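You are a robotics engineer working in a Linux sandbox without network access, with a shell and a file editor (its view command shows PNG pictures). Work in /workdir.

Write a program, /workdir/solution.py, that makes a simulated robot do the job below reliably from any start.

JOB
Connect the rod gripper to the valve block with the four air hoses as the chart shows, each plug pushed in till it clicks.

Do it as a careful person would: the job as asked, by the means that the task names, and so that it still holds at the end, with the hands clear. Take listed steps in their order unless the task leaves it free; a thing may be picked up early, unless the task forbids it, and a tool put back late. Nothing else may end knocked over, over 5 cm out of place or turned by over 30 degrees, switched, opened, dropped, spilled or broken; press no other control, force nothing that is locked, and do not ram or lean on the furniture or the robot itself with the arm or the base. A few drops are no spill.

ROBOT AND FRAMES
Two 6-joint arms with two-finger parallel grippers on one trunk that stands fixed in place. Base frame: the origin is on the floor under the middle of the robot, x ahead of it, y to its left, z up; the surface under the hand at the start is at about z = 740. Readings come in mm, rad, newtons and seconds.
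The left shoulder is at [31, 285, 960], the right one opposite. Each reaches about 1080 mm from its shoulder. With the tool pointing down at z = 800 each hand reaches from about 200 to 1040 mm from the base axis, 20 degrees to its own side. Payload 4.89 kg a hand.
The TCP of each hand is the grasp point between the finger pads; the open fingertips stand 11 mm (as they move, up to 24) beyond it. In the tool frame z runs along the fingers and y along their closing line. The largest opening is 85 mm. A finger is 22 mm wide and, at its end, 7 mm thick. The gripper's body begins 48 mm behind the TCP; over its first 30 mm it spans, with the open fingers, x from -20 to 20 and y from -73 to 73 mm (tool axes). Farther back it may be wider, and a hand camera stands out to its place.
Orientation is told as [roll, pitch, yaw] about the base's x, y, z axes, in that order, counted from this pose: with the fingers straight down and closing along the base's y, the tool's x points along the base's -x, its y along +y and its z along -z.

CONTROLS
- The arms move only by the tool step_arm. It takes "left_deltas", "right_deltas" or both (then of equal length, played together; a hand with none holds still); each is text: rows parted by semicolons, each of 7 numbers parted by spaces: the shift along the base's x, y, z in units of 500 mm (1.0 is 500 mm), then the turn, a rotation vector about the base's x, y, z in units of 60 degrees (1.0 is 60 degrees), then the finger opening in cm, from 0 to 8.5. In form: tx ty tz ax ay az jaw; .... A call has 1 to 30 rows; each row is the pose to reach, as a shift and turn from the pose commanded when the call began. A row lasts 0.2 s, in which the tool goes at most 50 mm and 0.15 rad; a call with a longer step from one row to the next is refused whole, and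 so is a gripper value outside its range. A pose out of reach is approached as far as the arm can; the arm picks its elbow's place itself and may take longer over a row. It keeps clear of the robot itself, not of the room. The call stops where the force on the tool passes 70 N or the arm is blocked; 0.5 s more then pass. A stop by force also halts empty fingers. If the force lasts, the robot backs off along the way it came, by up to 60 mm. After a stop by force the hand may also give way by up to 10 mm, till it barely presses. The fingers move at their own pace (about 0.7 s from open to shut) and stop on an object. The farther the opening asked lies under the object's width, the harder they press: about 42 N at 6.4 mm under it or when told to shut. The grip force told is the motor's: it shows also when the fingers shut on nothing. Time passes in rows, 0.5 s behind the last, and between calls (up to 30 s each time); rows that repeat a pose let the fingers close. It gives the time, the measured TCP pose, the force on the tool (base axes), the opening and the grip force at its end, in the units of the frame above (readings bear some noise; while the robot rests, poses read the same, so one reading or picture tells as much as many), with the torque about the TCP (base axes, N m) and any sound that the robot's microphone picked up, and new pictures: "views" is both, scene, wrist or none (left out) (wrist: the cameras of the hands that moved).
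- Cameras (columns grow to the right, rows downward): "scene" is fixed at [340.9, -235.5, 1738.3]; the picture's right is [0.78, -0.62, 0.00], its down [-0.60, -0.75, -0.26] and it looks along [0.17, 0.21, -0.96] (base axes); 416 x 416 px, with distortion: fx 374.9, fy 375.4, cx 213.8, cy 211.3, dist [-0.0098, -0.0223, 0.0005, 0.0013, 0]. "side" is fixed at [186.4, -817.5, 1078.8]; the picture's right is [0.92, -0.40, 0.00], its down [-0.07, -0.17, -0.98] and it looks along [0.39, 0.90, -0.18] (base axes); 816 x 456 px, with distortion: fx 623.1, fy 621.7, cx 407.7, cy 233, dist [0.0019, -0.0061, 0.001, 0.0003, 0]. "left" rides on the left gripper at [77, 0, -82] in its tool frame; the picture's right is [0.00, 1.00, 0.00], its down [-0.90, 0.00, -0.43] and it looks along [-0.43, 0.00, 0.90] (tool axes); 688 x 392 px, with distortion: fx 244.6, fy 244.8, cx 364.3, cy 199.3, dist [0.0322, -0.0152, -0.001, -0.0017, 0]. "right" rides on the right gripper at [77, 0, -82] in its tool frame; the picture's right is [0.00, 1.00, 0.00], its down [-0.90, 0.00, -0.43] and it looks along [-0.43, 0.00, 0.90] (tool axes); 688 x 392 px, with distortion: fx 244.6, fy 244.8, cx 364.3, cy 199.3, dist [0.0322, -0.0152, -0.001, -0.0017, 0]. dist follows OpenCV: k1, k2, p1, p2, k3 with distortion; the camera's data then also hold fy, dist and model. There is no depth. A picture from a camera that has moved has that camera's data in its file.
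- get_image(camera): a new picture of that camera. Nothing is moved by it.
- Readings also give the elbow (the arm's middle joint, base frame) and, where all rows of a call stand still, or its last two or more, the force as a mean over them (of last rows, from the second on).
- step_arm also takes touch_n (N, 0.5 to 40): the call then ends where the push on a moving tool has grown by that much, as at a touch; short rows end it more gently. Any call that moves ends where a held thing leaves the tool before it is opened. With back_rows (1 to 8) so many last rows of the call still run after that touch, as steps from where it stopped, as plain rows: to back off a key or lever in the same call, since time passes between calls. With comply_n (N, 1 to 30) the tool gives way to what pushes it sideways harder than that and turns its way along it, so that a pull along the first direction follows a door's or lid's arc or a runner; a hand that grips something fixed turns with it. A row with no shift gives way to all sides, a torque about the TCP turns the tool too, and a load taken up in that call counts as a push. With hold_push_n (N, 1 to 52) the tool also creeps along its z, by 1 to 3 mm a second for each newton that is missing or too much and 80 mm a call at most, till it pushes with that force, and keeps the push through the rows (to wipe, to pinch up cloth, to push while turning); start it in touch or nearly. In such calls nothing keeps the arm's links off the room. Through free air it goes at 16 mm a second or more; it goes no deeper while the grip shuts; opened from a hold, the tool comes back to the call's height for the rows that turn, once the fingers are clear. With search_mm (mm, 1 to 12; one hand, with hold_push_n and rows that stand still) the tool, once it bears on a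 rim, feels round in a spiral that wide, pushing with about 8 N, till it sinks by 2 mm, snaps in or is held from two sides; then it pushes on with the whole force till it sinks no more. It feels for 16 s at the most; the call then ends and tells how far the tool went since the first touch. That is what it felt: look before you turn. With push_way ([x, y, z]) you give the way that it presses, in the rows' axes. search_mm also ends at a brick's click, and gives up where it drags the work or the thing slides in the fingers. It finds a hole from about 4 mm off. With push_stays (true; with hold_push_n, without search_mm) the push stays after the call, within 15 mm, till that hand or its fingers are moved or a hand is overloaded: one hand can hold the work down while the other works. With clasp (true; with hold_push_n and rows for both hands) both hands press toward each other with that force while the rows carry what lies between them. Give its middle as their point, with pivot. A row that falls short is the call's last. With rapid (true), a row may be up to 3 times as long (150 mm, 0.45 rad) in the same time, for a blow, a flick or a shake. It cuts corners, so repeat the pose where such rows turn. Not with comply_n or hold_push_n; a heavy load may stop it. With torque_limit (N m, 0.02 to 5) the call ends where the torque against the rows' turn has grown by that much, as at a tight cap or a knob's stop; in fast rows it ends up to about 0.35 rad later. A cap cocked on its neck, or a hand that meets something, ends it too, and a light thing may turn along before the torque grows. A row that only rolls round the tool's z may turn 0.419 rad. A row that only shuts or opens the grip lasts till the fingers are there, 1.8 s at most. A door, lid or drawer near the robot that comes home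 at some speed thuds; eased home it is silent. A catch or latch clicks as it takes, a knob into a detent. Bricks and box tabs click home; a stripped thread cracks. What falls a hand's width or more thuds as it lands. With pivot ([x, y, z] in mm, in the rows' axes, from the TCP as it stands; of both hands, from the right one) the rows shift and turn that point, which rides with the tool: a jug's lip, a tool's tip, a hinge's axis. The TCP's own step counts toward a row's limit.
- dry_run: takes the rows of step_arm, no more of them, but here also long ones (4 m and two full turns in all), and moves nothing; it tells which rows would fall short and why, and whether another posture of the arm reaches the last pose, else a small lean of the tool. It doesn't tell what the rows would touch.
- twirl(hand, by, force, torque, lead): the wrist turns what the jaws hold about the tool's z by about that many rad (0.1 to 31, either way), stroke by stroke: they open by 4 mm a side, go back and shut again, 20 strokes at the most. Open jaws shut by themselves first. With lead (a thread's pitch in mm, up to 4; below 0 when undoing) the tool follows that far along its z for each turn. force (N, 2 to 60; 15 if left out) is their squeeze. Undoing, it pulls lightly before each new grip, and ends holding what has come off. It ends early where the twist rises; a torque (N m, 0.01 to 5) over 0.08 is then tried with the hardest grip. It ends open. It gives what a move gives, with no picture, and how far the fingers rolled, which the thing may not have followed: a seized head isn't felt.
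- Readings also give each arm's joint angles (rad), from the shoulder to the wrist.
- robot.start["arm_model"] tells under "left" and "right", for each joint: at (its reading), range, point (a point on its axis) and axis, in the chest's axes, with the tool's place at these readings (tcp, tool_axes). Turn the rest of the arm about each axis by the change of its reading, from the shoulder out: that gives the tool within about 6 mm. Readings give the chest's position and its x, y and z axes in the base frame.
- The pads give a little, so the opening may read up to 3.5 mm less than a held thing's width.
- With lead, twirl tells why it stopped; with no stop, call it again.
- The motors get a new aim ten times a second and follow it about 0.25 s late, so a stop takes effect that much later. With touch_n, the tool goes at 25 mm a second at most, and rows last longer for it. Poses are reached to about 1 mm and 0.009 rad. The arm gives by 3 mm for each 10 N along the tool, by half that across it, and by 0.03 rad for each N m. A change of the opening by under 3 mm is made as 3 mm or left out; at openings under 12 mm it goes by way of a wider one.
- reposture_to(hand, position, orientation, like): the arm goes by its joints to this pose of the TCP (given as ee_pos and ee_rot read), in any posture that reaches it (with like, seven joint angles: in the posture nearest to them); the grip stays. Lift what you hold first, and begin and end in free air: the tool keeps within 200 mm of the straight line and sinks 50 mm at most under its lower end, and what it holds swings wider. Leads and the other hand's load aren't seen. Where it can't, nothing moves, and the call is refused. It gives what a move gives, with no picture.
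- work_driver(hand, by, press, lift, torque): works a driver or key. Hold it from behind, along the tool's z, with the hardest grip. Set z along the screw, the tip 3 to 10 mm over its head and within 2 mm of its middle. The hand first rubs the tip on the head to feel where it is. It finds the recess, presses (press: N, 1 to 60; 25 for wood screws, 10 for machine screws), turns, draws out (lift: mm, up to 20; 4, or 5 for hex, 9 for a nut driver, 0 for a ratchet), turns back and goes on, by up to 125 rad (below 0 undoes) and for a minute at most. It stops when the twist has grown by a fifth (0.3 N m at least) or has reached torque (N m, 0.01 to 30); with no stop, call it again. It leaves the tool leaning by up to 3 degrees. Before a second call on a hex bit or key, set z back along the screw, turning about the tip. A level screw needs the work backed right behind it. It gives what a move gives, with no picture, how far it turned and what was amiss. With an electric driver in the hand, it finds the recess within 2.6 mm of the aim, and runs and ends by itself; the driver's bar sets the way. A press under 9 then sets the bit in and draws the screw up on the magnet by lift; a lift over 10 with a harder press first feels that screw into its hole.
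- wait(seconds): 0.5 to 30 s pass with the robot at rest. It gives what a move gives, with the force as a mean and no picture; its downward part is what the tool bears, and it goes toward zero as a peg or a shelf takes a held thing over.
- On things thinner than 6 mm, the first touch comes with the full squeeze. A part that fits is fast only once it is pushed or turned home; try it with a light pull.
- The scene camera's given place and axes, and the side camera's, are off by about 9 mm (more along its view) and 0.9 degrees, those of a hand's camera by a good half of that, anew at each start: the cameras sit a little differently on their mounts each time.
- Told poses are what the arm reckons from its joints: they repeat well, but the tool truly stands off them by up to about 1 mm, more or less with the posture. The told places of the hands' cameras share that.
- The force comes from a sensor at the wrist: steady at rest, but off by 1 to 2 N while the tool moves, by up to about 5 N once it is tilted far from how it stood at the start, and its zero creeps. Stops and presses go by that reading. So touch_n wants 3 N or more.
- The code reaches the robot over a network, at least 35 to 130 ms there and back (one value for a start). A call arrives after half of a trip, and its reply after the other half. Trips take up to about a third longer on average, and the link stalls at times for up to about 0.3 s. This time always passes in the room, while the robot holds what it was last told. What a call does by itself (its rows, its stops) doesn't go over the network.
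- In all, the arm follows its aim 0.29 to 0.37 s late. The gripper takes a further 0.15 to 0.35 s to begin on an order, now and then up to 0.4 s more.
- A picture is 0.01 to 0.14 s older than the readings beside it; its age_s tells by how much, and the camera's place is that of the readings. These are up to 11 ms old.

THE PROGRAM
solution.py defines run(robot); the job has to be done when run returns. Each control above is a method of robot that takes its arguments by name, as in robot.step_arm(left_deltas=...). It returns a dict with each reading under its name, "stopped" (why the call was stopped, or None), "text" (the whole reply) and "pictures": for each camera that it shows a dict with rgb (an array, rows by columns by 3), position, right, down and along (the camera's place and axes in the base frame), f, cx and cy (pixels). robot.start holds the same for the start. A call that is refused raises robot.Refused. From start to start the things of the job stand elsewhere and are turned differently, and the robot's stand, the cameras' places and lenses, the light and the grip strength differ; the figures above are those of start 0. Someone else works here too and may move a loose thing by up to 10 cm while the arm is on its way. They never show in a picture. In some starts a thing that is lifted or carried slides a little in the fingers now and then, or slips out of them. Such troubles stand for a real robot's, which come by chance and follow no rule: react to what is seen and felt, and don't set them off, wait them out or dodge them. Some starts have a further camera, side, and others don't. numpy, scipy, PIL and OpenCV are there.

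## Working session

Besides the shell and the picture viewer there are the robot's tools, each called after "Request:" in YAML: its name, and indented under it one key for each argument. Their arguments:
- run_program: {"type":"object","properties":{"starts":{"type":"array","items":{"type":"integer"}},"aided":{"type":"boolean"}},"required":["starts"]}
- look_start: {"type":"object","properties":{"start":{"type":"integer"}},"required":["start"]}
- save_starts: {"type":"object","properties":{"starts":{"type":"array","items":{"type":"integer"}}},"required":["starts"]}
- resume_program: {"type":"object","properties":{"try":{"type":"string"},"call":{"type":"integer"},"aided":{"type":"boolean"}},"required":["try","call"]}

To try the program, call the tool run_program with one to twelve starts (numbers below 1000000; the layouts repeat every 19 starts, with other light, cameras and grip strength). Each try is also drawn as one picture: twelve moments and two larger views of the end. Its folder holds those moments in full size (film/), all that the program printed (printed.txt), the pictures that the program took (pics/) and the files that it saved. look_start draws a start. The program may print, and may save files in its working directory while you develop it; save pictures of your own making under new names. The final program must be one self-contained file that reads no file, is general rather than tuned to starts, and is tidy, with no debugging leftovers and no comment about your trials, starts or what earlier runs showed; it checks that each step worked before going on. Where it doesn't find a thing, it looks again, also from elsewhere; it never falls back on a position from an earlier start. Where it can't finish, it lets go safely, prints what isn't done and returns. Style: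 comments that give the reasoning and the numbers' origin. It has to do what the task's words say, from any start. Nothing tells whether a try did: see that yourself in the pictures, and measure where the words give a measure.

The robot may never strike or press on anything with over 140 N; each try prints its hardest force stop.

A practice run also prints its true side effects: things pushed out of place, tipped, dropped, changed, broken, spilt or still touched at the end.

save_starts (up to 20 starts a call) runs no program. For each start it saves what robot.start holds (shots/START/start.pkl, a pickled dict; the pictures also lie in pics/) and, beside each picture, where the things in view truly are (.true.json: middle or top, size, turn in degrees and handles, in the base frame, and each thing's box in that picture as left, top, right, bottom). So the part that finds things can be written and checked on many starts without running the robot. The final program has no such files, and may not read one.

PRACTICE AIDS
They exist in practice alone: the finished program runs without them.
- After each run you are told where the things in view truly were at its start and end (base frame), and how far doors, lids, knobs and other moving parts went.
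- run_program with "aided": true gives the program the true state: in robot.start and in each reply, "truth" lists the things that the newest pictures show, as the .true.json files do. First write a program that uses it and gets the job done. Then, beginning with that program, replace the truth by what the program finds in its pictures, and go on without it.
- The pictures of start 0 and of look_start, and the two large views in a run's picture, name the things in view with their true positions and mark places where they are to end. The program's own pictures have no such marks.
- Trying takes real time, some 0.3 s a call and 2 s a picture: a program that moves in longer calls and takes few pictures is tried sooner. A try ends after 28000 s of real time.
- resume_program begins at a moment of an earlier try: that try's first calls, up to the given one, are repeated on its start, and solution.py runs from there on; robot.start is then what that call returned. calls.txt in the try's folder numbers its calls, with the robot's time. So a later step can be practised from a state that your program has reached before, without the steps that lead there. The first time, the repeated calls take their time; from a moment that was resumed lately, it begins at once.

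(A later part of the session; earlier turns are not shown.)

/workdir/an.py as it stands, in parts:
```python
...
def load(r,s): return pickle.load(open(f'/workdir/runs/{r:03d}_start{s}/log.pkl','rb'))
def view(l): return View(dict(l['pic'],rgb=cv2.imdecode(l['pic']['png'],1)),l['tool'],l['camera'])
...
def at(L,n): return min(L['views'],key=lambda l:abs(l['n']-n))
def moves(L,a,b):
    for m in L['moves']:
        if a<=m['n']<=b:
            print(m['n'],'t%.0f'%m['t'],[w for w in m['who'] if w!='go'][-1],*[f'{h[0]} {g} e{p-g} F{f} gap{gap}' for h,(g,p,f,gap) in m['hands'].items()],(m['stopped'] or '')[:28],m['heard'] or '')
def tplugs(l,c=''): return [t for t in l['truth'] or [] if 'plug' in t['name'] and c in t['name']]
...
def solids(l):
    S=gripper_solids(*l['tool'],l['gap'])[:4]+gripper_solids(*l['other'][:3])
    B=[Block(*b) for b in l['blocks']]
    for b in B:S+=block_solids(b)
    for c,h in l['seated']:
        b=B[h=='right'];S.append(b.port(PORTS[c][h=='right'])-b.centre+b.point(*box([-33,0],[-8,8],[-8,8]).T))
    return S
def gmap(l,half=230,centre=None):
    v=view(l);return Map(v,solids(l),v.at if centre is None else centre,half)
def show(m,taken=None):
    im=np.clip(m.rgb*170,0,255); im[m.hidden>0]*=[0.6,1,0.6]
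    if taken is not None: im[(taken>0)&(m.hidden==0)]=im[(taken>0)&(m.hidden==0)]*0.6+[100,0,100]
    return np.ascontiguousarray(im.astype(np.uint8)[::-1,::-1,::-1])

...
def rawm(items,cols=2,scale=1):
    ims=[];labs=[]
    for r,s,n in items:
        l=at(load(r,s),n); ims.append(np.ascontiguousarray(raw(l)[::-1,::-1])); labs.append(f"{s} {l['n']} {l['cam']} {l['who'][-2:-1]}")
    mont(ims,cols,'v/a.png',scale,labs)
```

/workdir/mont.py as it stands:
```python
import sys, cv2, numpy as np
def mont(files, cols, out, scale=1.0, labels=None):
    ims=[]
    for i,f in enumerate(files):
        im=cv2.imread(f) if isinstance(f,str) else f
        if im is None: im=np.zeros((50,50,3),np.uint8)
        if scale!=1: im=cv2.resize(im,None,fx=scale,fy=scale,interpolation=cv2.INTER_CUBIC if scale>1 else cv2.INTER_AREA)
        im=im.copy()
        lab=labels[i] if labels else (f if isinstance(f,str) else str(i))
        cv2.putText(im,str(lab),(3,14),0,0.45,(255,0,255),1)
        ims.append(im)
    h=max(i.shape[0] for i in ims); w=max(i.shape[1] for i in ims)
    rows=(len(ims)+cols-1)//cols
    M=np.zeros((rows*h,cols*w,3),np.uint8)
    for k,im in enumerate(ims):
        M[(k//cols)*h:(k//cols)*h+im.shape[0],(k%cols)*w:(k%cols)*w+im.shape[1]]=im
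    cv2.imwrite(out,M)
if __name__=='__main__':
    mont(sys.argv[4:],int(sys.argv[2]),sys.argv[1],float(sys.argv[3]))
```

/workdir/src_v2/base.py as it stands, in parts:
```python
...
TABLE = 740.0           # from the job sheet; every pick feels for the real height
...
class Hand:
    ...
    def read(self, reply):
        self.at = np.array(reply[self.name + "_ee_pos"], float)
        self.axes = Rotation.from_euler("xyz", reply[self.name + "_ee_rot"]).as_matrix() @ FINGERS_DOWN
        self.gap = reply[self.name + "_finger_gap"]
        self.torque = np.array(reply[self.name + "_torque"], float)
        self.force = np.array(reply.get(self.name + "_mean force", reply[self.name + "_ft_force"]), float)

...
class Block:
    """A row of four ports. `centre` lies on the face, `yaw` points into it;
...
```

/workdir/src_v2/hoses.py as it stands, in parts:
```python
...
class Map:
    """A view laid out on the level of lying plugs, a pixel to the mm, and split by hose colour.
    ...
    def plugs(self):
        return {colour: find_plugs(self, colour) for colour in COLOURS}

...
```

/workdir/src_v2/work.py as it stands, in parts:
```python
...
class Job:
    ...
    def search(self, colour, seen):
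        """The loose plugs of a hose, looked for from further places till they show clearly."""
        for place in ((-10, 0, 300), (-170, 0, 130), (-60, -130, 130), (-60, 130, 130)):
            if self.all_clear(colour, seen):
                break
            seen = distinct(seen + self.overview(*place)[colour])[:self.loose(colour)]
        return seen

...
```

View /workdir/v/a.png

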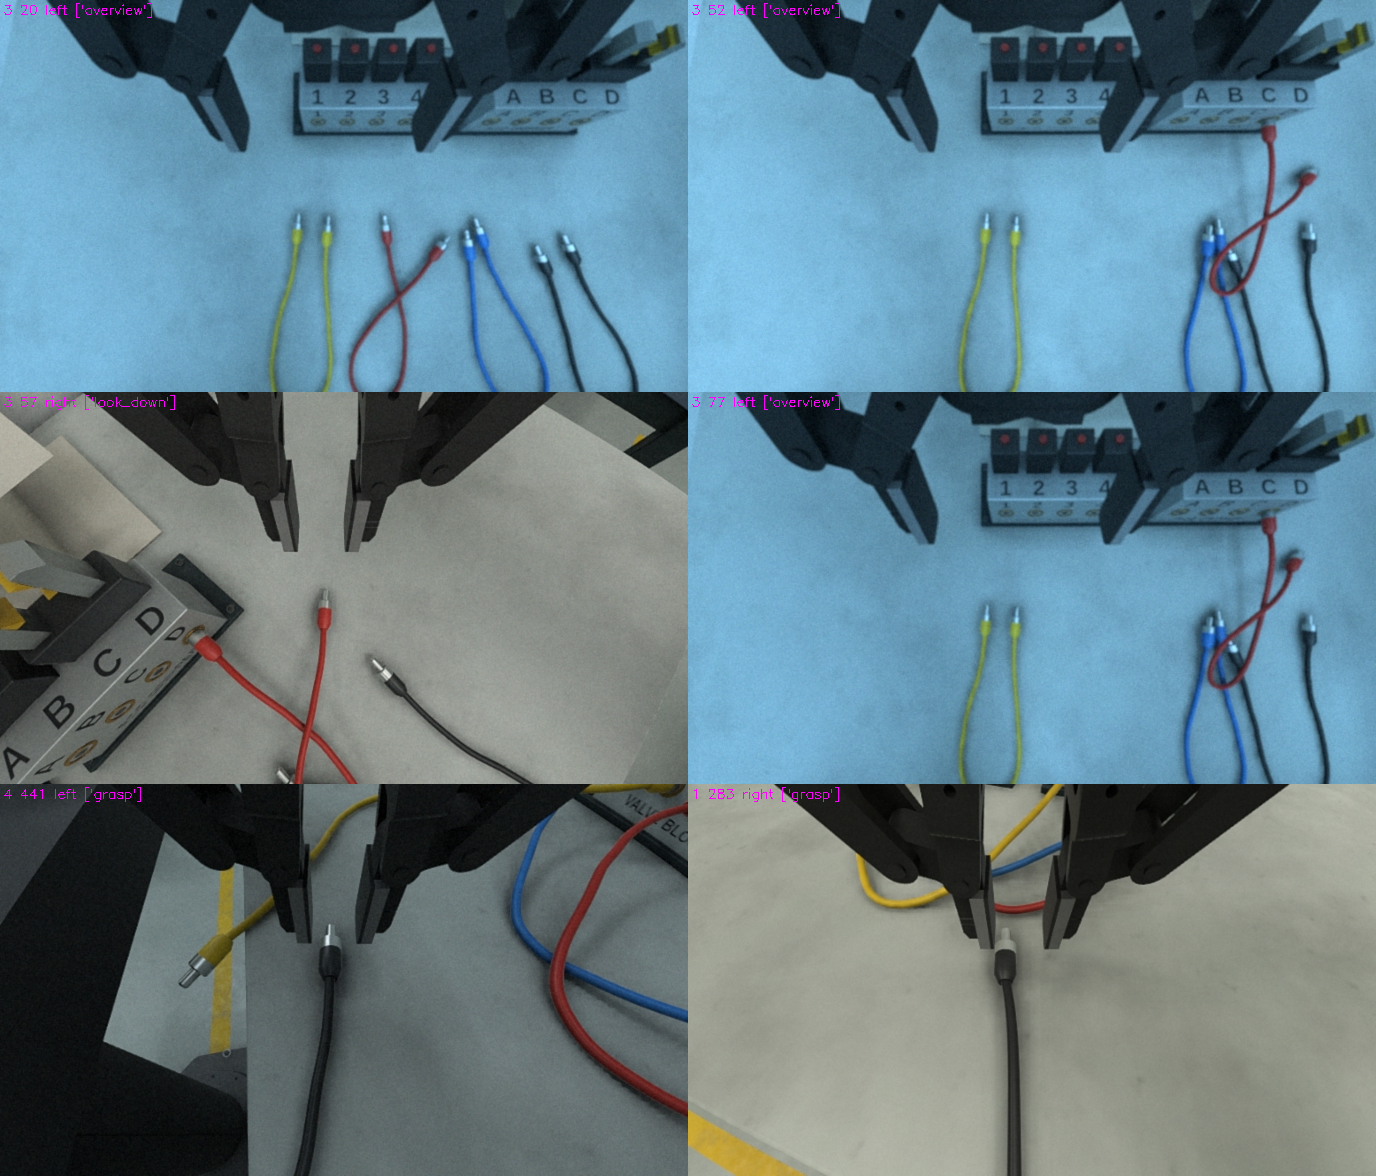

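```bash
cd /workdir && grep -h "!!" runs/012_start*/notes.txt | cut -c1-150 | sed 's/^[0-9]* //' | sort | uniq -c; python3 - <<'E'
exec(open('an.py').read())
for s in (0,15,18):
    L=load(12,s)
    for i,m in enumerate(L['moves']):
        if m['stopped']=='fell short':
            print('start',s); moves(L,L['moves'][i-3]['n'],m['n']); l=at(L,m['n']+1); print('   other',l['other'][0],l['other'][3],'yaw',np.degrees(np.arctan2(-l['tool'][1][1,0],-l['tool'][1][0,0])).round())
            break
ims=[]
for s in (0,3,15):
    L=load(12,s); ls=[l for l in L['views'] if 'overview' in l['who']][:2]
    B=[Block(*b) for b in ls[0]['blocks']]; c=(B[0].centre+B[1].centre)/2
    for l in ls:
        m=Map(view(l),[],c,700,TABLE); im=show(m)
        for k in range(0,1401,100):
            cv2.line(im,(k,0),(k,1400),(0,0,255) if k==700 else (0,120,0),1); cv2.line(im,(0,k),(1400,k),(0,0,255) if k==700 else (0,120,0),1)
        ims.append(cv2.resize(im[400:1300],None,fx=.5,fy=.5,interpolation=cv2.INTER_AREA))
mont(ims,2,'v/a.png',1)
E
```

```text
      1 !! ['give_way', 'rise', 'go'] stopped fell short heard None
      4 !! ['grasp', 'travel', 'go'] stopped fell short heard None
      7 !! ['look_down', 'travel', 'go'] stopped None heard thud
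      7 !! ['look_down', 'travel', 'go'] stopped fell short heard None
      1 !! ['look_down', 'travel', 'go'] stopped stopped in row 14 (left hand): the force on the tool passed its limit at 83 N (the readings are from afte
      4 !! ['travel', 'give_way', 'go'] stopped fell short heard None
      4 !! ['travel', 'rise', 'go'] stopped fell short heard None
start 0
373 t463 pinch r [ 576.  -285.8  766.1] e[-0.8 -0.1  0.3] F[0.3 0.8 0. ] gap14.0  
375 t465 rise r [ 576.  -285.8  832. ] e[-1.2 -0.2 -0.6] F[ 0.1  1.  -1. ] gap14.0  
377 t472 give_way r [ 576.  -942.6  832. ] e[-0.5 -0.7 -0.4] F[ 0.3  1.3 -0.1] gap14.0  
378 t475 travel l [ 509.8 -717.2  900.1] e[ 61.8 417.5  33.8] F[ 0.4  0.  -0.6] gap24.4 fell short 
   other [ 575.5 -943.2  831.3] True yaw 29.0
start 15
288 t387 rise l [589.2 341.2 832. ] e[-0.4 -0.3 -0.4] F[ 0.1 -0.5 -0.3] gap13.6  
290 t388 draw_back l [545.6 341.2 832. ] e[-0.2  0.5 -0.5] F[-0.1 -0.1  0.4] gap13.6  
291 t391 give_way l [545.6 487.8 832. ] e[-0.  -0.4  0. ] F[ 0.1 -1.   0. ] gap13.6  
292 t394 travel r [658.2 322.8 904.9] e[ -7.8 -67.9   8.6] F[ 0.4 -0.1  0.4] gap24.0 fell short 
   other [545.7 487.7 831.7] True yaw -3.0
start 18
337 t430 pinch r [ 614.4 -325.2  765.8] e[-0.6  0.3  0.3] F[-0.2 -0.1  0.1] gap13.5  
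339 t432 rise r [ 614.4 -325.2  832. ] e[-0.6  0.6 -0.4] F[-0.4 -0.3 -0.2] gap13.5  
341 t435 give_way r [ 614.4 -498.1  832. ] e[ 0.2  0.1 -0.5] F[-0.5  0.3 -0.6] gap13.5  
342 t437 travel l [ 720.4 -333.1  884.5] e[-80.   49.1   8. ] F[0.2 0.2 0.5] gap24.0 fell short 
   other [ 614.3 -497.8  831.6] True yaw -6.0
```

View /workdir/v/a.png

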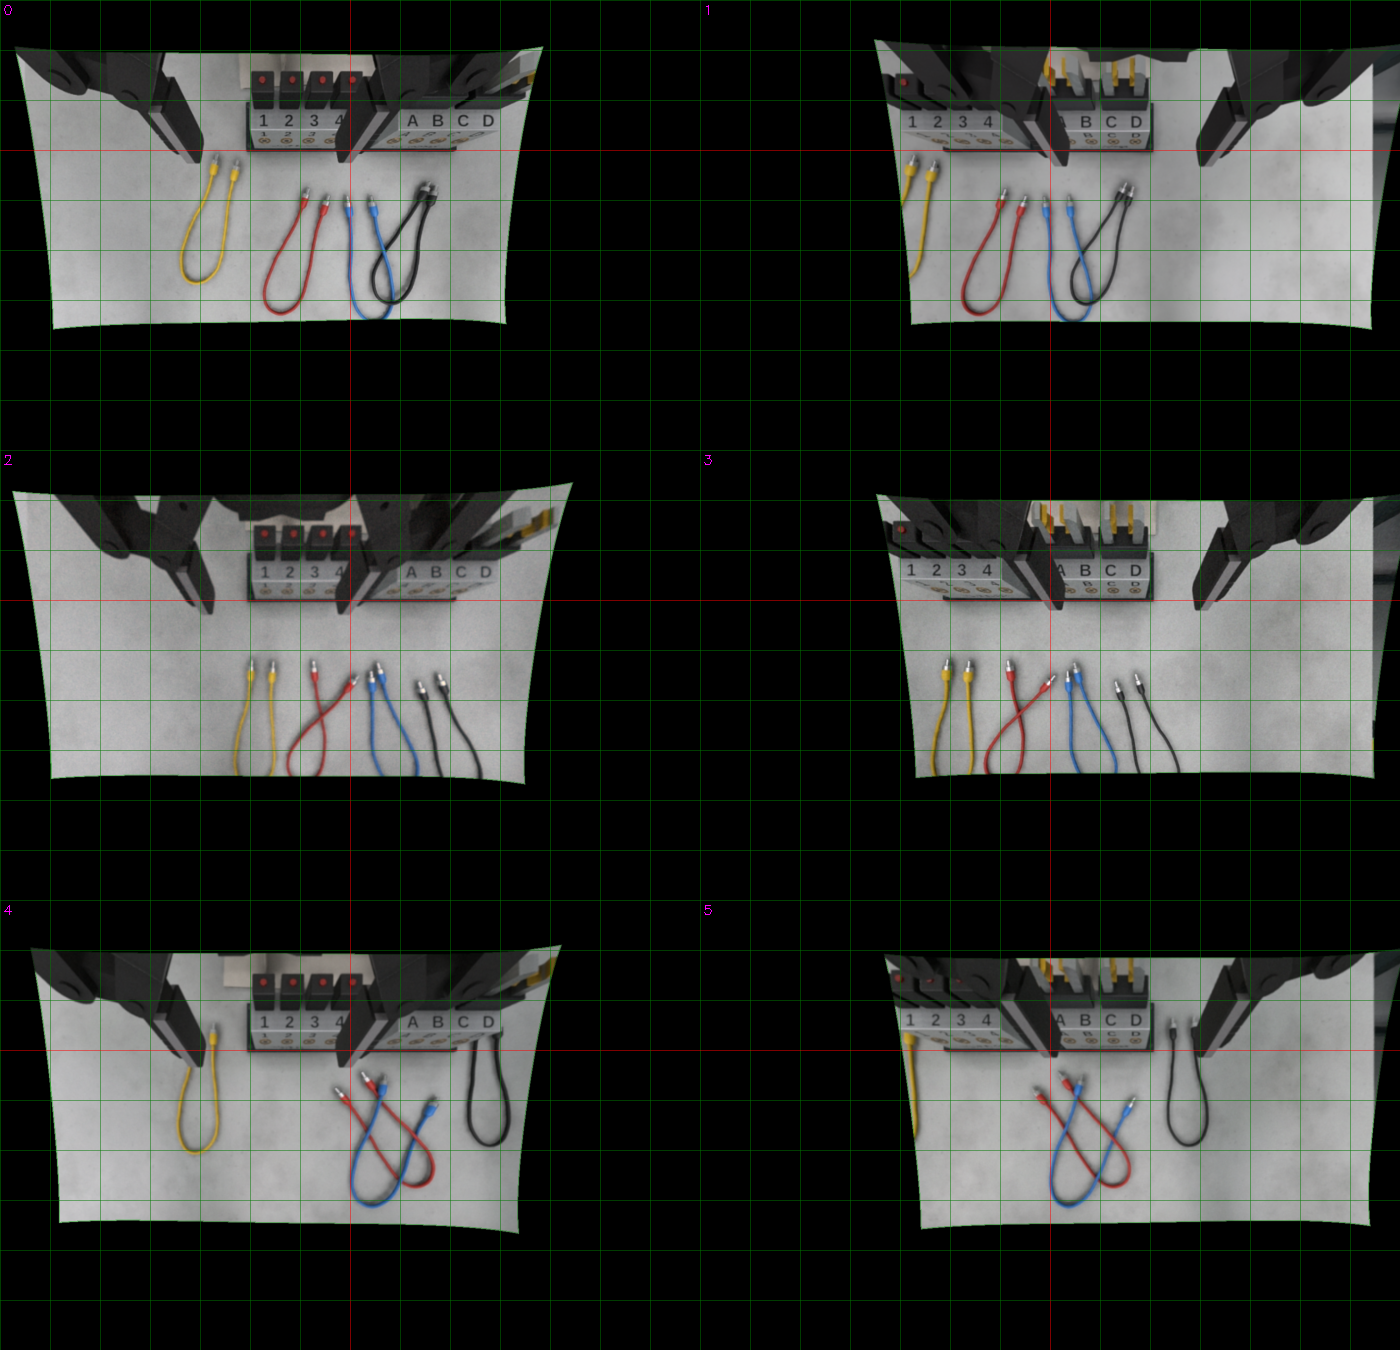

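```bash
cd /workdir && python3 - <<'E'
import re,glob,numpy as np
np.set_printoptions(precision=0,suppress=True)
rows=[]
for s in (0,1,3,4,7,8,9,15,16,17,18):
    N=open(f'runs/012_start{s}/notes.txt').read().splitlines()
    prev=None;chain=0
    for i,l in enumerate(N):
        w=l.split()
        if len(w)>2 and w[2]=='pull':
            chain=chain+1 if prev is not None and i-prev<=3 else 1; prev=i
            if chain>2: continue
            p=np.array(re.search(r'\((\S+) (\S+) (\S+) s',l).groups(),float); sh=np.array(eval(l[l.index('['):]))
            k=w[9]; 
            b=N[i-1].split()
            nx=N[i+1] if i+1<len(N) else ''
            if ' plug ' in nx:
                q=np.array(re.search(r'\((\S+) (\S+) (\S+) s',nx).groups(),float)
                print(s,w[3][:3],b[4][0]+w[4][0],'play',b[-3],'k',k,'at',p,'cmd',sh[:2],'got',q-p,'play->',nx.split()[-3])
            else: print(s,w[3][:3],b[4][0]+w[4][0],'play',b[-3],'k',k,'at',p,'cmd',sh[:2],' '.join(nx.split()[2:5])[:40])
E
```

```text
0 red ll play -2.90 k 7 at [592.  39.   7.] cmd [-70.  30.] missed 8.70 12.40
0 yel rl play 4.85 k 2 at [623. 176. -16.] cmd [-70. -60.] got [-71. -73. -23.] play-> 4.80
0 yel rl play 4.80 k 2 at [552. 103. -39.] cmd [-70. -65.] got [-78. -77. -28.] play-> 4.94
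0 bla lr play -4.00 k 9 at [ 384. -855. -113.] cmd [-5. 60.] missed -3.60 16.00
0 bla lr play 2.82 k 14 at [ 624. -757.    7.] cmd [-120.   35.] missed -3.60 14.80
0 bla lr play -4.00 k 11 at [ 384. -855. -113.] cmd [-10.  80.] missed -4.10 16.00
0 bla lr play 2.65 k 15 at [ 623. -757.    7.] cmd [-120.   35.] missed -3.90 14.80
0 bla lr play 2.03 k 2 at [ 602. -880.  -79.] cmd [-120.    5.] missed -4.70 10.80
0 bla lr play 1.85 k 3 at [ 713. -721.   80.] cmd [-115.  -15.] missed -4.30 12.80
1 blu ll play -4.00 k 3 at [601. -86.  -0.] cmd [-10. -55.] got [-11. -66. -16.] play-> 4.79
1 bla lr play 5.18 k 2 at [ 514. -229.  -12.] cmd [-70.  60.] got [-50.  73.  26.] play-> 5.15
1 bla lr play 5.15 k 2 at [ 464. -156.   14.] cmd [-50.  80.] got [-49.  95.  29.] play-> 4.86
1 bla lr play -3.22 k 11 at [ 602. -880.  -80.] cmd [-115.   45.] missed -3.60 16.10
1 bla lr play 1.70 k 2 at [ 716. -721.   78.] cmd [-110.  -10.] missed -4.20 12.70
1 bla lr play 1.35 k 17 at [ 665. -842.   -9.] cmd [-90.  70.] missed -3.90 14.80
1 bla lr play 0.97 k 2 at [ 740. -759.  -79.] cmd [-120.   30.] missed -4.10 12.00
1 bla lr play 2.16 k 2 at [ 602. -880.  -81.] cmd [-95.  55.] missed -4.10 16.10
1 bla lr play 2.06 k 2 at [ 714. -720.   82.] cmd [-120.  -15.] missed -4.10 12.70
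3 red lr play 4.97 k 2 at [ 548. -162.  -54.] cmd [-75.  50.] ['look_down', 'travel', 'go']
3 blu lr play -4.00 k 13 at [466. -26.  -1.] cmd [-60.  70.] got [-58.  65.  -3.] play-> -4.00
3 blu ll play -4.00 k 3 at [408.  39.  -4.] cmd [ 0. 55.] got [ 0. 62. 13.] play-> 4.50
3 blu rr play 4.86 k 2 at [548. 145. -57.] cmd [-50. -30.] got [-57. -33. -23.] play-> 5.03
3 bla lr play 1.78 k 8 at [435. -40.  19.] cmd [-85.  45.] got [-85.  46.   2.] play-> 5.41
3 red lr play 5.35 k 2 at [ 564. -149.  -44.] cmd [-95.  25.] ['look_down', 'travel', 'go']
3 yel rl play -4.00 k 4 at [489. 284.   6.] cmd [-75. -55.] got [-71. -69. -15.] play-> 5.18
3 yel rl play 5.18 k 2 at [418. 214.  -9.] cmd [-60. -70.] got [-186. -289.  -92.] play-> 1.47
3 yel rr play -0.39 k 3 at [381. 120. -39.] cmd [-40. -40.] got [-41. -42. -14.] play-> 5.10
3 red lr play 5.01 k 2 at [ 546. -160.  -53.] cmd [-85.  40.] ['look_down', 'travel', 'go']
3 red lr play 4.95 k 2 at [ 534. -167.  -59.] cmd [-75.  50.] ['look_down', 'travel', 'go']
3 red lr play 5.11 k 2 at [ 538. -156.  -61.] cmd [-80.  45.] ['look_down', 'travel', 'go']
3 red lr play 5.15 k 2 at [ 549. -148.  -53.] cmd [-90.  35.] ['look_down', 'travel', 'go']
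3 red lr play 4.91 k 2 at [ 534. -165.  -60.] cmd [-75.  50.] ['look_down', 'travel', 'go']
3 red lr play 5.22 k 2 at [ 533. -158.  -63.] cmd [-75.  50.] got [-9. -6. -4.] play-> -4.00
3 red lr play -4.00 k 5 at [ 524. -164.  -67.] cmd [-75.  55.] 
4 blu rr play 4.72 k 2 at [560.  -9.   1.] cmd [-25. -50.] missed 5.80 14.40
4 red rl play 2.33 k 2 at [522.  47.  36.] cmd [-120.   25.] got [-64.  17.   6.] play-> -4.00
4 red rr play -4.00 k 11 at [458.  64.  42.] cmd [-115.    5.] got [-98. -13. -31.] play-> -4.00
4 yel rl play 4.74 k 2 at [505. 148. -24.] cmd [-90. -35.] got [-89. -53. -28.] play-> 5.02
4 yel rl play 5.02 k 2 at [416.  95. -52.] cmd [-70. -30.] got [-82. -39. -26.] play-> 5.11
4 bla lr play 5.14 k 6 at [ 605. -242.  -26.] cmd [-95.  25.] got [-90.  33.   6.] play-> 4.86
4 bla lr play 4.86 k 2 at [ 515. -209.  -20.] cmd [-65.  65.] got [-32.  87.  40.] play-> -4.00
4 yel rl play 1.00 k 16 at [ 282.  654. -102.] cmd [20.  0.] 
7 bla lr play 5.41 k 2 at [ 487. -210.    0.] cmd [-80.  50.] got [-76.  65.  27.] play-> 4.94
7 bla lr play 4.94 k 2 at [ 411. -145.   27.] cmd [-85.  45.] got [-91.  61.  33.] play-> 4.80
7 yel rl play 5.34 k 2 at [504. 210.   1.] cmd [-80. -50.] got [-70. -65. -26.] play-> 4.80
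7 yel rl play 4.80 k 2 at [435. 145. -25.] cmd [-80. -50.] got [-55. -67. -29.] play-> 4.91
8 bla rr play 3.85 k 2 at [535. -42. -29.] cmd [-45. -35.] got [-49. -41. -22.] play-> 3.82
8 blu ll play -0.23 k 14 at [426.  50.  12.] cmd [-105.   10.] got [-107.   58.   28.] play-> 5.03
8 blu rr play 2.88 k 13 at [409. -20. -14.] cmd [-60. -45.] got [-41. -79. -30.] play-> 5.14
8 yel rl play -4.00 k 2 at [488. 211.  -3.] cmd [-100.  -35.] got [-95. -48. -20.] play-> 4.91
8 yel rl play 4.91 k 2 at [393. 162. -23.] cmd [-60. -70.] got [-62. -89. -29.] play-> 5.06
8 yel rr play -0.24 k 2 at [360.  72. -69.] cmd [-55. -20.] got [-72. -28. -33.] play-> 5.27
9 blu ll play -4.00 k 11 at [501. -90. -29.] cmd [-55. -65.] got [-52. -60.   3.] play-> -4.00
9 blu ll play -4.00 k 4 at [ 449. -149.  -26.] cmd [-30. -50.] got [-32. -55.  -7.] play-> 4.84
9 blu rr play -0.16 k 2 at [ 413. -147.  -39.] cmd [-20. -50.] got [-33. -24. -11.] play-> 5.07
9 yel rl play 4.97 k 2 at [532.  98. -13.] cmd [-75. -50.] got [-73. -65. -25.] play-> 4.91
9 yel rl play 4.91 k 2 at [460.  33. -38.] cmd [-65. -80.] got [-73. -89. -22.] play-> 4.95
15 blu ll play 1.24 k 10 at [ 523. -139.  -75.] cmd [-90.  35.] got [-94.  34.  -9.] play-> 5.09
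15 blu rr play -4.00 k 11 at [439. -25. -70.] cmd [-50. -20.] got [-30.  -1. -15.] play-> -4.00
15 blu rr play -4.00 k 9 at [409. -26. -85.] cmd [-30.  50.] got [-22.  52.  -5.] play-> 4.87
15 yel rl play 4.91 k 2 at [644. 322.  -4.] cmd [-100.  -40.] got [-93. -60. -32.] play-> 5.03
15 yel rl play 5.03 k 2 at [551. 262. -36.] cmd [-80. -50.] got [-64. -74. -29.] play-> 4.86
15 bla ll play 5.25 k 9 at [ 654. -191.    3.] cmd [-115.   45.] got [-111.   45.    0.] play-> 5.22
16 red ll play -2.79 k 14 at [514. 137.   7.] cmd [-25. -50.] missed 6.00 16.80
16 bla lr play 5.11 k 2 at [ 517. -223.  -11.] cmd [-70.  60.] got [-59.  73.  25.] play-> 4.90
16 bla lr play 4.90 k 2 at [ 458. -150.   14.] cmd [-80.  50.] got [-61.  80.  36.] play-> 4.76
16 yel rr play -2.82 k 19 at [553. 227.  52.] cmd [-80. -50.] got [-78. -51.   6.] play-> -3.52
16 yel rr play -3.52 k 11 at [475. 176.  58.] cmd [-55.  25.] got [-6.  6.  3.] play-> -4.00
17 yel rl play 4.67 k 2 at [488. 121. -26.] cmd [-45. -85.] got [-45. -92. -15.] play-> 5.08
17 yel rl play 5.08 k 2 at [443.  29. -41.] cmd [-65. -65.] got [-71. -76. -24.] play-> 5.22
17 blu lr play 5.03 k 2 at [ 522. -148.    5.] cmd [-15. 110.] got [-20. 121.  20.] play-> 4.92
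17 blu lr play 4.92 k 2 at [503. -27.  25.] cmd [-45.  95.] got [-28.  57.   9.] play-> 1.67
18 red rl play 3.49 k 9 at [651.  16. -21.] cmd [-55. -90.] got [-53. -95.  -5.] play-> 5.14
18 red ll play -1.55 k 11 at [653.  29.  11.] cmd [-80.  20.] got [-99.  59.  34.] play-> 5.42
18 yel rl play 3.97 k 2 at [618. 156.  -1.] cmd [ -30. -110.] got [ -30. -115.  -10.] play-> 4.92
18 yel rl play 4.92 k 2 at [588.  41. -11.] cmd [-65. -70.] got [-66. -76.  -8.] play-> 5.14
18 bla lr play 4.93 k 2 at [ 699. -333.   -6.] cmd [-75.  50.] got [-68.  62.  20.] play-> 5.16
18 bla lr play 5.16 k 2 at [ 631. -271.   14.] cmd [-90.  35.] got [-75.  58.  37.] play-> 4.88
18 yel rl play 0.41 k 12 at [ 373.  553. -101.] cmd [20.  0.] missed -3.90 16.80
18 yel rl play 0.12 k 10 at [ 299.  497. -106.] cmd [-30. -85.] missed -4.00 16.80
18 yel ll play 0.21 k 23 at [ 313. -449. -100.] cmd [20. 55.] missed -3.70 16.80
```

```bash
cd /workdir && python3 - <<'E'
exec(open('an.py').read())
ims=[];labs=[]
for s,pick_ in ((18,-1),(4,-1),(0,-1),(15,-1)):
    L=load(12,s); ls=[l for l in L['views'] if 'search' in l['who']] or [l for l in L['views'] if 'overview' in l['who']]
    B=[Block(*b) for b in ls[0]['blocks']]; c=(B[0].centre+B[1].centre)/2
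    ls=ls[-8:]+[l for l in L['views'] if 'look_down' in l['who']][-3:]
    acc=np.zeros((1601,1601,3));w=np.zeros((1601,1601,1))+1e-6
    for l in ls:
        m=Map(view(l),solids(l)[:10],c,800,TABLE); ok=(m.hidden==0)[...,None]
        acc+=m.rgb*ok; w+=ok
    im=np.ascontiguousarray(np.clip(acc/w*170,0,255).astype(np.uint8)[::-1,::-1,::-1])
    for k in range(0,1601,100):
        cv2.line(im,(k,0),(k,1600),(0,0,255) if k==800 else (0,120,0),1); cv2.line(im,(0,k),(1600,k),(0,0,255) if k==800 else (0,120,0),1)
    ims.append(cv2.resize(im[500:1400],None,fx=.45,fy=.45,interpolation=cv2.INTER_AREA)); labs.append(f'{s} {c}')
mont(ims,2,'v/a.png',1,labs)
E
```

```text
(no output)
```

View /workdir/v/a.png

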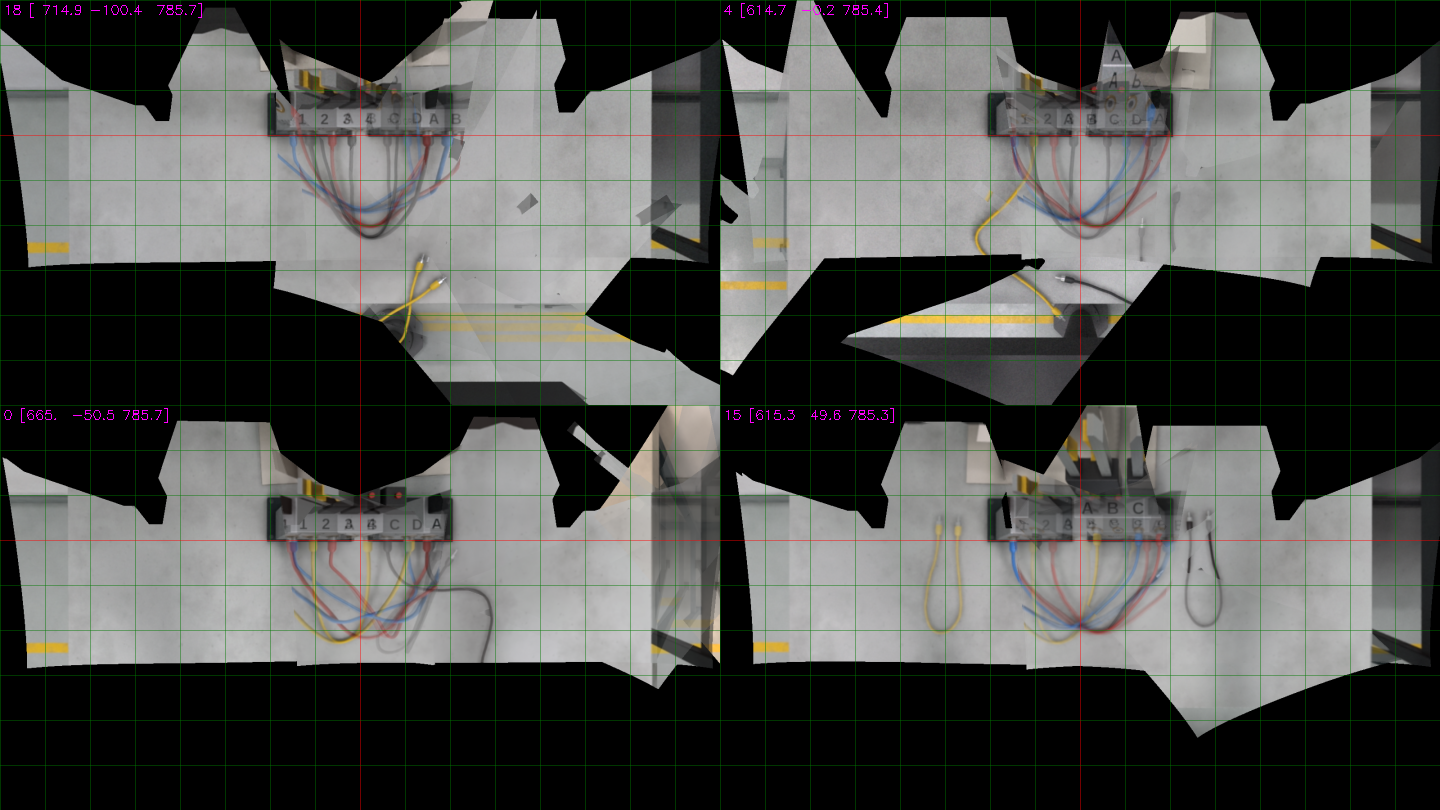

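```bash
cd /workdir && grep -E "black" runs/012_start15/notes.txt | cut -c1-130 | sed -n '8,22p'; python3 - <<'E'
exec(open('an.py').read())
L=load(12,15); ims=[]
for n in (337,387,):
    l=at(L,n); T=tplugs(l,'black'); c=np.array(T[0]['centre']) if n==337 else None
    print(n,l['who'],l['cam'],[(t['centre'],t['yaw']+90,t['tilt']) for t in T])
    if c is None: c=np.array([t['centre'] for t in T if t['centre'][2]<770][0])
    m=gmap(l,110,c); print([(p.centre,round(p.yaw),round(p.score,2)) for p in m.plugs['black']])
    ims.append(cv2.resize(show(m),None,fx=2,fy=2)); ims.append(cv2.resize(cv2.cvtColor((m.masks['black']*255).astype(np.uint8)[::-1,::-1],cv2.COLOR_GRAY2BGR),None,fx=2,fy=2))
L=load(12,4)
for n in (438,441):
    l=at(L,n); T=tplugs(l,'black'); print(n,l['who'],[(t['centre'],t['yaw']+90,t['tilt']) for t in T])
    m=gmap(l,55,np.array([295,32.]))
    ims.append(cv2.resize(show(m),(442,442))); ims.append(cv2.resize(cv2.cvtColor((m.masks['black']*255).astype(np.uint8)[::-1,::-1],cv2.COLOR_GRAY2BGR),(442,442)))
mont(ims,4,'v/a.png',0.75)
E
```

```text
343 t466 pull black left (654.5 -191.2 3 s0.98) 9 13.00 [-115.0, 45.0, 0.0]
358 t493 plug black left (543.8 -146.3 3 s0.99) 5.22 0.25 20.50
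361 t495 hover black (543.8 -146.3 3 s0.99) (543.1 -146.2 4 s0.98) -1.13 0.22
364 t501 held black left tiperr[1.9 0.2] pitch 0 739.80 14.00
369 t507 plug black right (234.5 -440.5 108 s0.92) 1.69 0.00 25.00
373 t514 before black left tiperr[2.0 0.7] pitch 0
384 t529 hose black (534.0 -114.9 -53 s0.87) {'black': 265}
391 t539 hose black (533.8 -115.3 -53 s0.87) {'black': 415}
398 t548 hose black (533.8 -115.4 -54 s0.87) {'black': 565}
405 t557 hose black (533.7 -115.4 -54 s0.87) {'black': 715}
412 t566 hose black (533.8 -115.3 -53 s0.87) {'black': 865}
419 t576 hose black (534.0 -115.4 -53 s0.87) {'black': 1015}
426 t585 hose black (533.9 -115.2 -53 s0.87) {'black': 1165}
433 t595 hose black (533.9 -115.2 -53 s0.87) {'black': 1315}
440 t604 hose black (533.9 -115.3 -53 s0.87) {'black': 1465}
337 ['search', 'overview', 'ground'] right [([655.0, -193.0, 747.0], 3.0, 90), ([657.0, -235.0, 747.0], 3.0, 90)]
[(array([ 656.2, -235.8,  747. ]), 3, np.float64(0.98)), (array([ 654. , -194.1,  747. ]), 4, np.float64(0.96))]
387 ['fetch', 'look_down', 'ground'] right [([607.0, 105.0, 786.0], 0.0, 90), ([534.0, -117.0, 747.0], -49.0, 90)]
[(array([429.6, -29.9, 747. ]), 154, np.float64(0.59))]
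438 ['fetch', 'look_down', 'ground'] [([295.0, 33.0, 747.0], 78.0, 90), ([481.0, -210.0, 747.0], -7.0, 90)]
441 ['fetch', 'grasp', 'ground'] [([295.0, 33.0, 747.0], 78.0, 90), ([481.0, -210.0, 747.0], -7.0, 90)]
```

View /workdir/v/a.png

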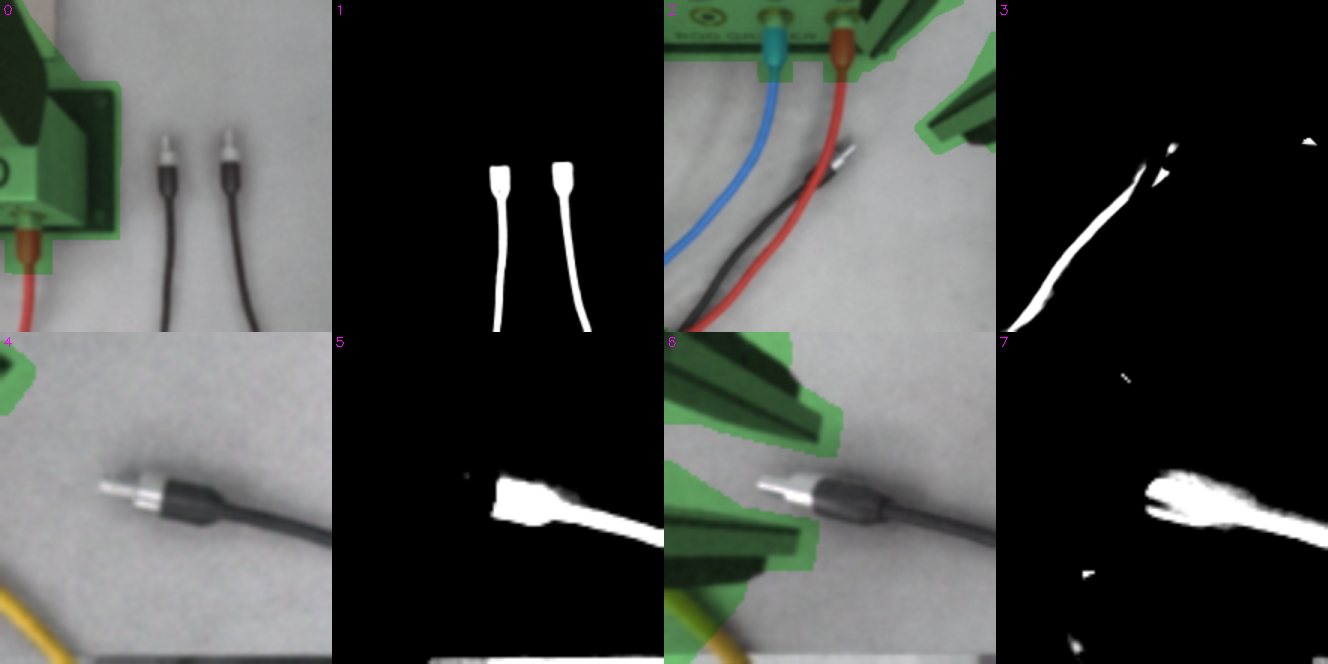

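```bash
cd /workdir && python3 - <<'E'
exec(open('an.py').read())
it=[]
for s,c,k in ((3,'red',0),(2,'blue',0),(15,'blue',0),(3,'blue',0)):
    L=load(12,s); N=[x.split() for x in L['notes']]
    n=[int(w[0]) for w in N if w[2]=='held' and w[3]==c][k]
    l=[l for l in L['views'] if l['n']>n and 'look_down' in l['who']][0]; it.append((12,s,l['n']))
    m=gmap(l); print(s,l['n'],l['cam'],'eye',m.eye,'other',l['other'][0],[(t['centre'],t['yaw']+90,t['tilt']) for t in tplugs(l,c)],[(p.centre,round(p.yaw),round(float(p.score),2)) for p in m.plugs[c]])
rawm(it)
E
```

```text
3 37 left eye [404.6 139.2 977.4] other [461.1 -81.4 831.6] [([474.0, -81.0, 814.0], 180.0, 96), ([442.0, -125.0, 749.0], 121.0, 70)] [(array([308. , -69.5, 747. ]), -43, 0.69), (array([297. , -58.8, 747. ]), -59, 0.64), (array([284.1, -34.8, 747. ]), -49, 0.62), (array([318.3, -84.9, 747. ]), -62, 0.6)]
2 85 right eye [ 406.3 -178.7  976.6] other [425.3  18.6 831.8] [([439.0, 19.0, 812.0], 1.0, 90), ([439.0, -99.0, 747.0], -10.0, 91)] [(array([438.9, -98.2, 747. ]), -7, 0.68)]
15 107 right eye [ 479.7 -108.   996.6] other [428.2  56.2 831.8] [([441.0, 56.0, 814.0], -2.0, 83), ([444.0, -15.0, 748.0], -21.0, 84)] [(array([445.2, -14.3, 747. ]), -15, 0.7)]
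3 128 right eye [431.1 -23.7 996.4] other [395.5 139.2 832.6] [([412.0, 77.0, 747.0], -26.0, 90), ([409.0, 139.0, 814.0], 0.0, 86)] [(array([412.5,  76.6, 747. ]), -24, 0.97)]
```

View /workdir/v/a.png

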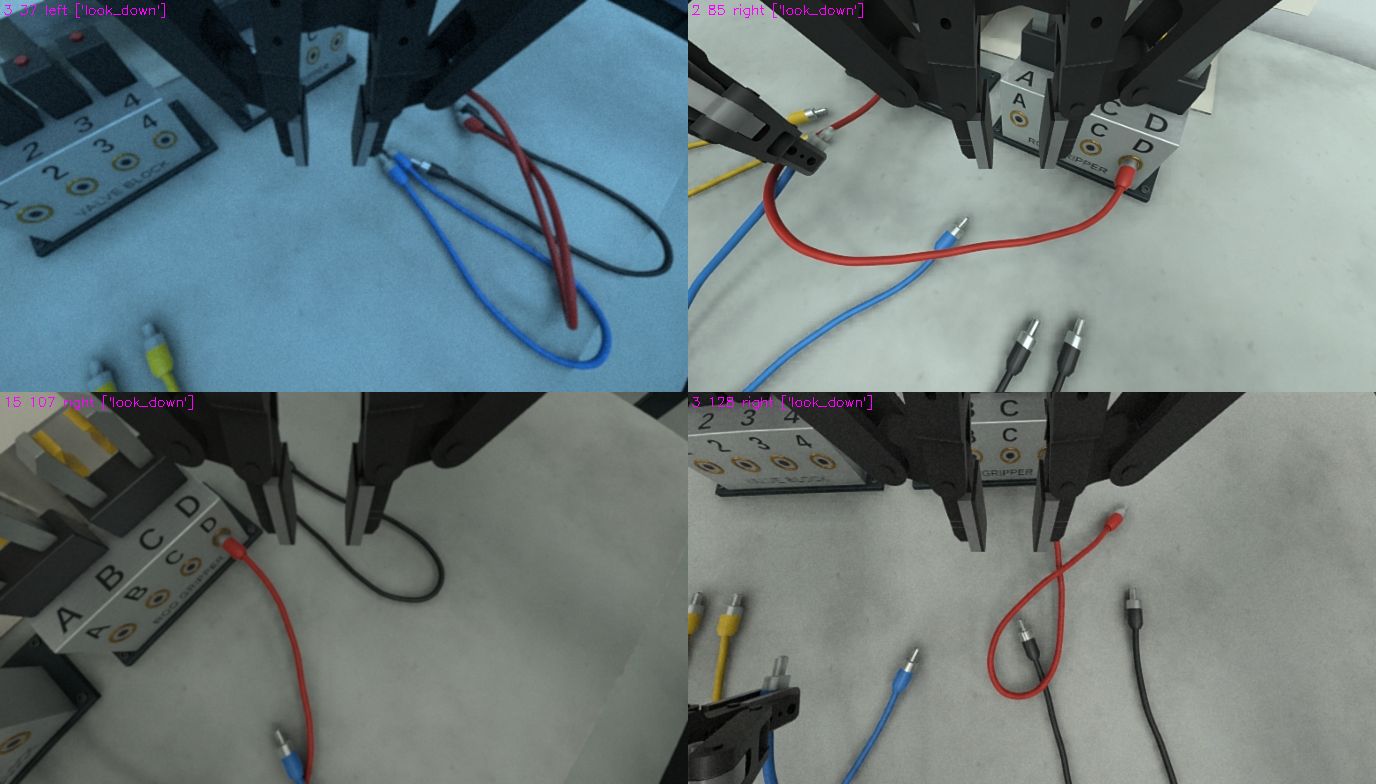

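```bash
cd /workdir && python3 - <<'E'
exec(open('an.py').read())
def stretch(side,at,axes):
    way=at-242*axes[:,2]-[60,side*420,960]
    return np.hypot(np.sqrt(way[0]**2+way[1]**2-133**2)-100,way[2])
for s in (0,15,18):
    L=load(12,s)
    for m in L['moves']:
        if m['stopped']=='fell short':
            l=[l for l in L['views'] if l['n']==m['n']+1]
            if l: l=l[0]; print(s,m['n'],l['cam'],l['tool'][0],round(stretch(1 if l['cam']=='left' else -1,*l['tool'])),l['tool'][1][:,2]*100)
import json
for s in range(19):
    T=[t for f in glob.glob(f'shots/{s}/pics/*.true.json') for t in (lambda j:j if isinstance(j,list) else j.get('things',j))(json.load(open(f)))]
    c=[t for t in T if 'chart' in t['name']]
    if c: print(s,c[0]['centre'][:2],c[0]['yaw'],end=' | ')
print()
for s in (0,1,3,4,7,8,9,15,16,18):
    l=load(12,s)['views'][-1]; print(s,(l['blocks'][0][0]+l['blocks'][1][0])[:2]/2,end=' | ')
E
```

```text
0 378 left [ 571.6 -299.7  933.9] 814 [-14.3  -4.  -98.9]
15 292 right [650.4 254.9 913.5] 816 [ -3.7   0.2 -99.9]
18 342 left [ 640.4 -284.   892.5] 817 [   2.6   -0.1 -100. ]
18 477 left [ 315.8 -434.8  825.7] 763 [ -2.4 -12.1 -99.2]
18 482 left [ 365.1 -447.4  873. ] 817 [   0.5   -3.  -100. ]
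18 519 left [ 315.3 -435.7  827.7] 764 [ -2.4 -12.1 -99.2]
18 524 left [ 365.4 -446.4  872.4] 817 [   0.4   -2.5 -100. ]
18 561 left [ 315.3 -433.6  828.3] 762 [ -2.2 -12.  -99.3]
18 566 left [ 364.  -447.2  873.2] 817 [   0.5   -2.7 -100. ]
18 602 left [ 316.3 -435.7  826.1] 764 [ -2.  -12.2 -99.2]
18 607 left [ 365.6 -447.4  872.2] 817 [   0.4   -3.  -100. ]
0 [896.0, -37.0] -87.0 | 1 [890.0, 65.0] -85.0 | 2 [799.0, -80.0] -86.0 | 3 [846.0, 98.0] -91.0 | 4 [825.0, -82.0] -93.0 | 5 [829.0, -58.0] -88.0 | 6 [807.0, 158.0] -89.0 | 7 [787.0, -28.0] -95.0 | 8 [776.0, -10.0] -92.0 | 10 [791.0, 232.0] -89.0 | 11 [835.0, 207.0] -82.0 | 12 [928.0, -49.0] -92.0 | 14 [788.0, -109.0] -86.0 | 15 [833.0, 90.0] -92.0 | 16 [807.0, -10.0] -93.0 | 17 [838.0, -57.0] -90.0 | 18 [960.0, -85.0] -88.0 | 
0 [665.  -50.5] | 1 [665.  -49.9] | 3 [615.4  99.8] | 4 [614.7  -0.2] | 7 [565.    0.1] | 8 [564.8  50. ] | 9 [664.5 -50.5] | 15 [615.3  49.6] | 16 [564.9  -0.2] | 18 [ 714.9 -100.4] | 
```

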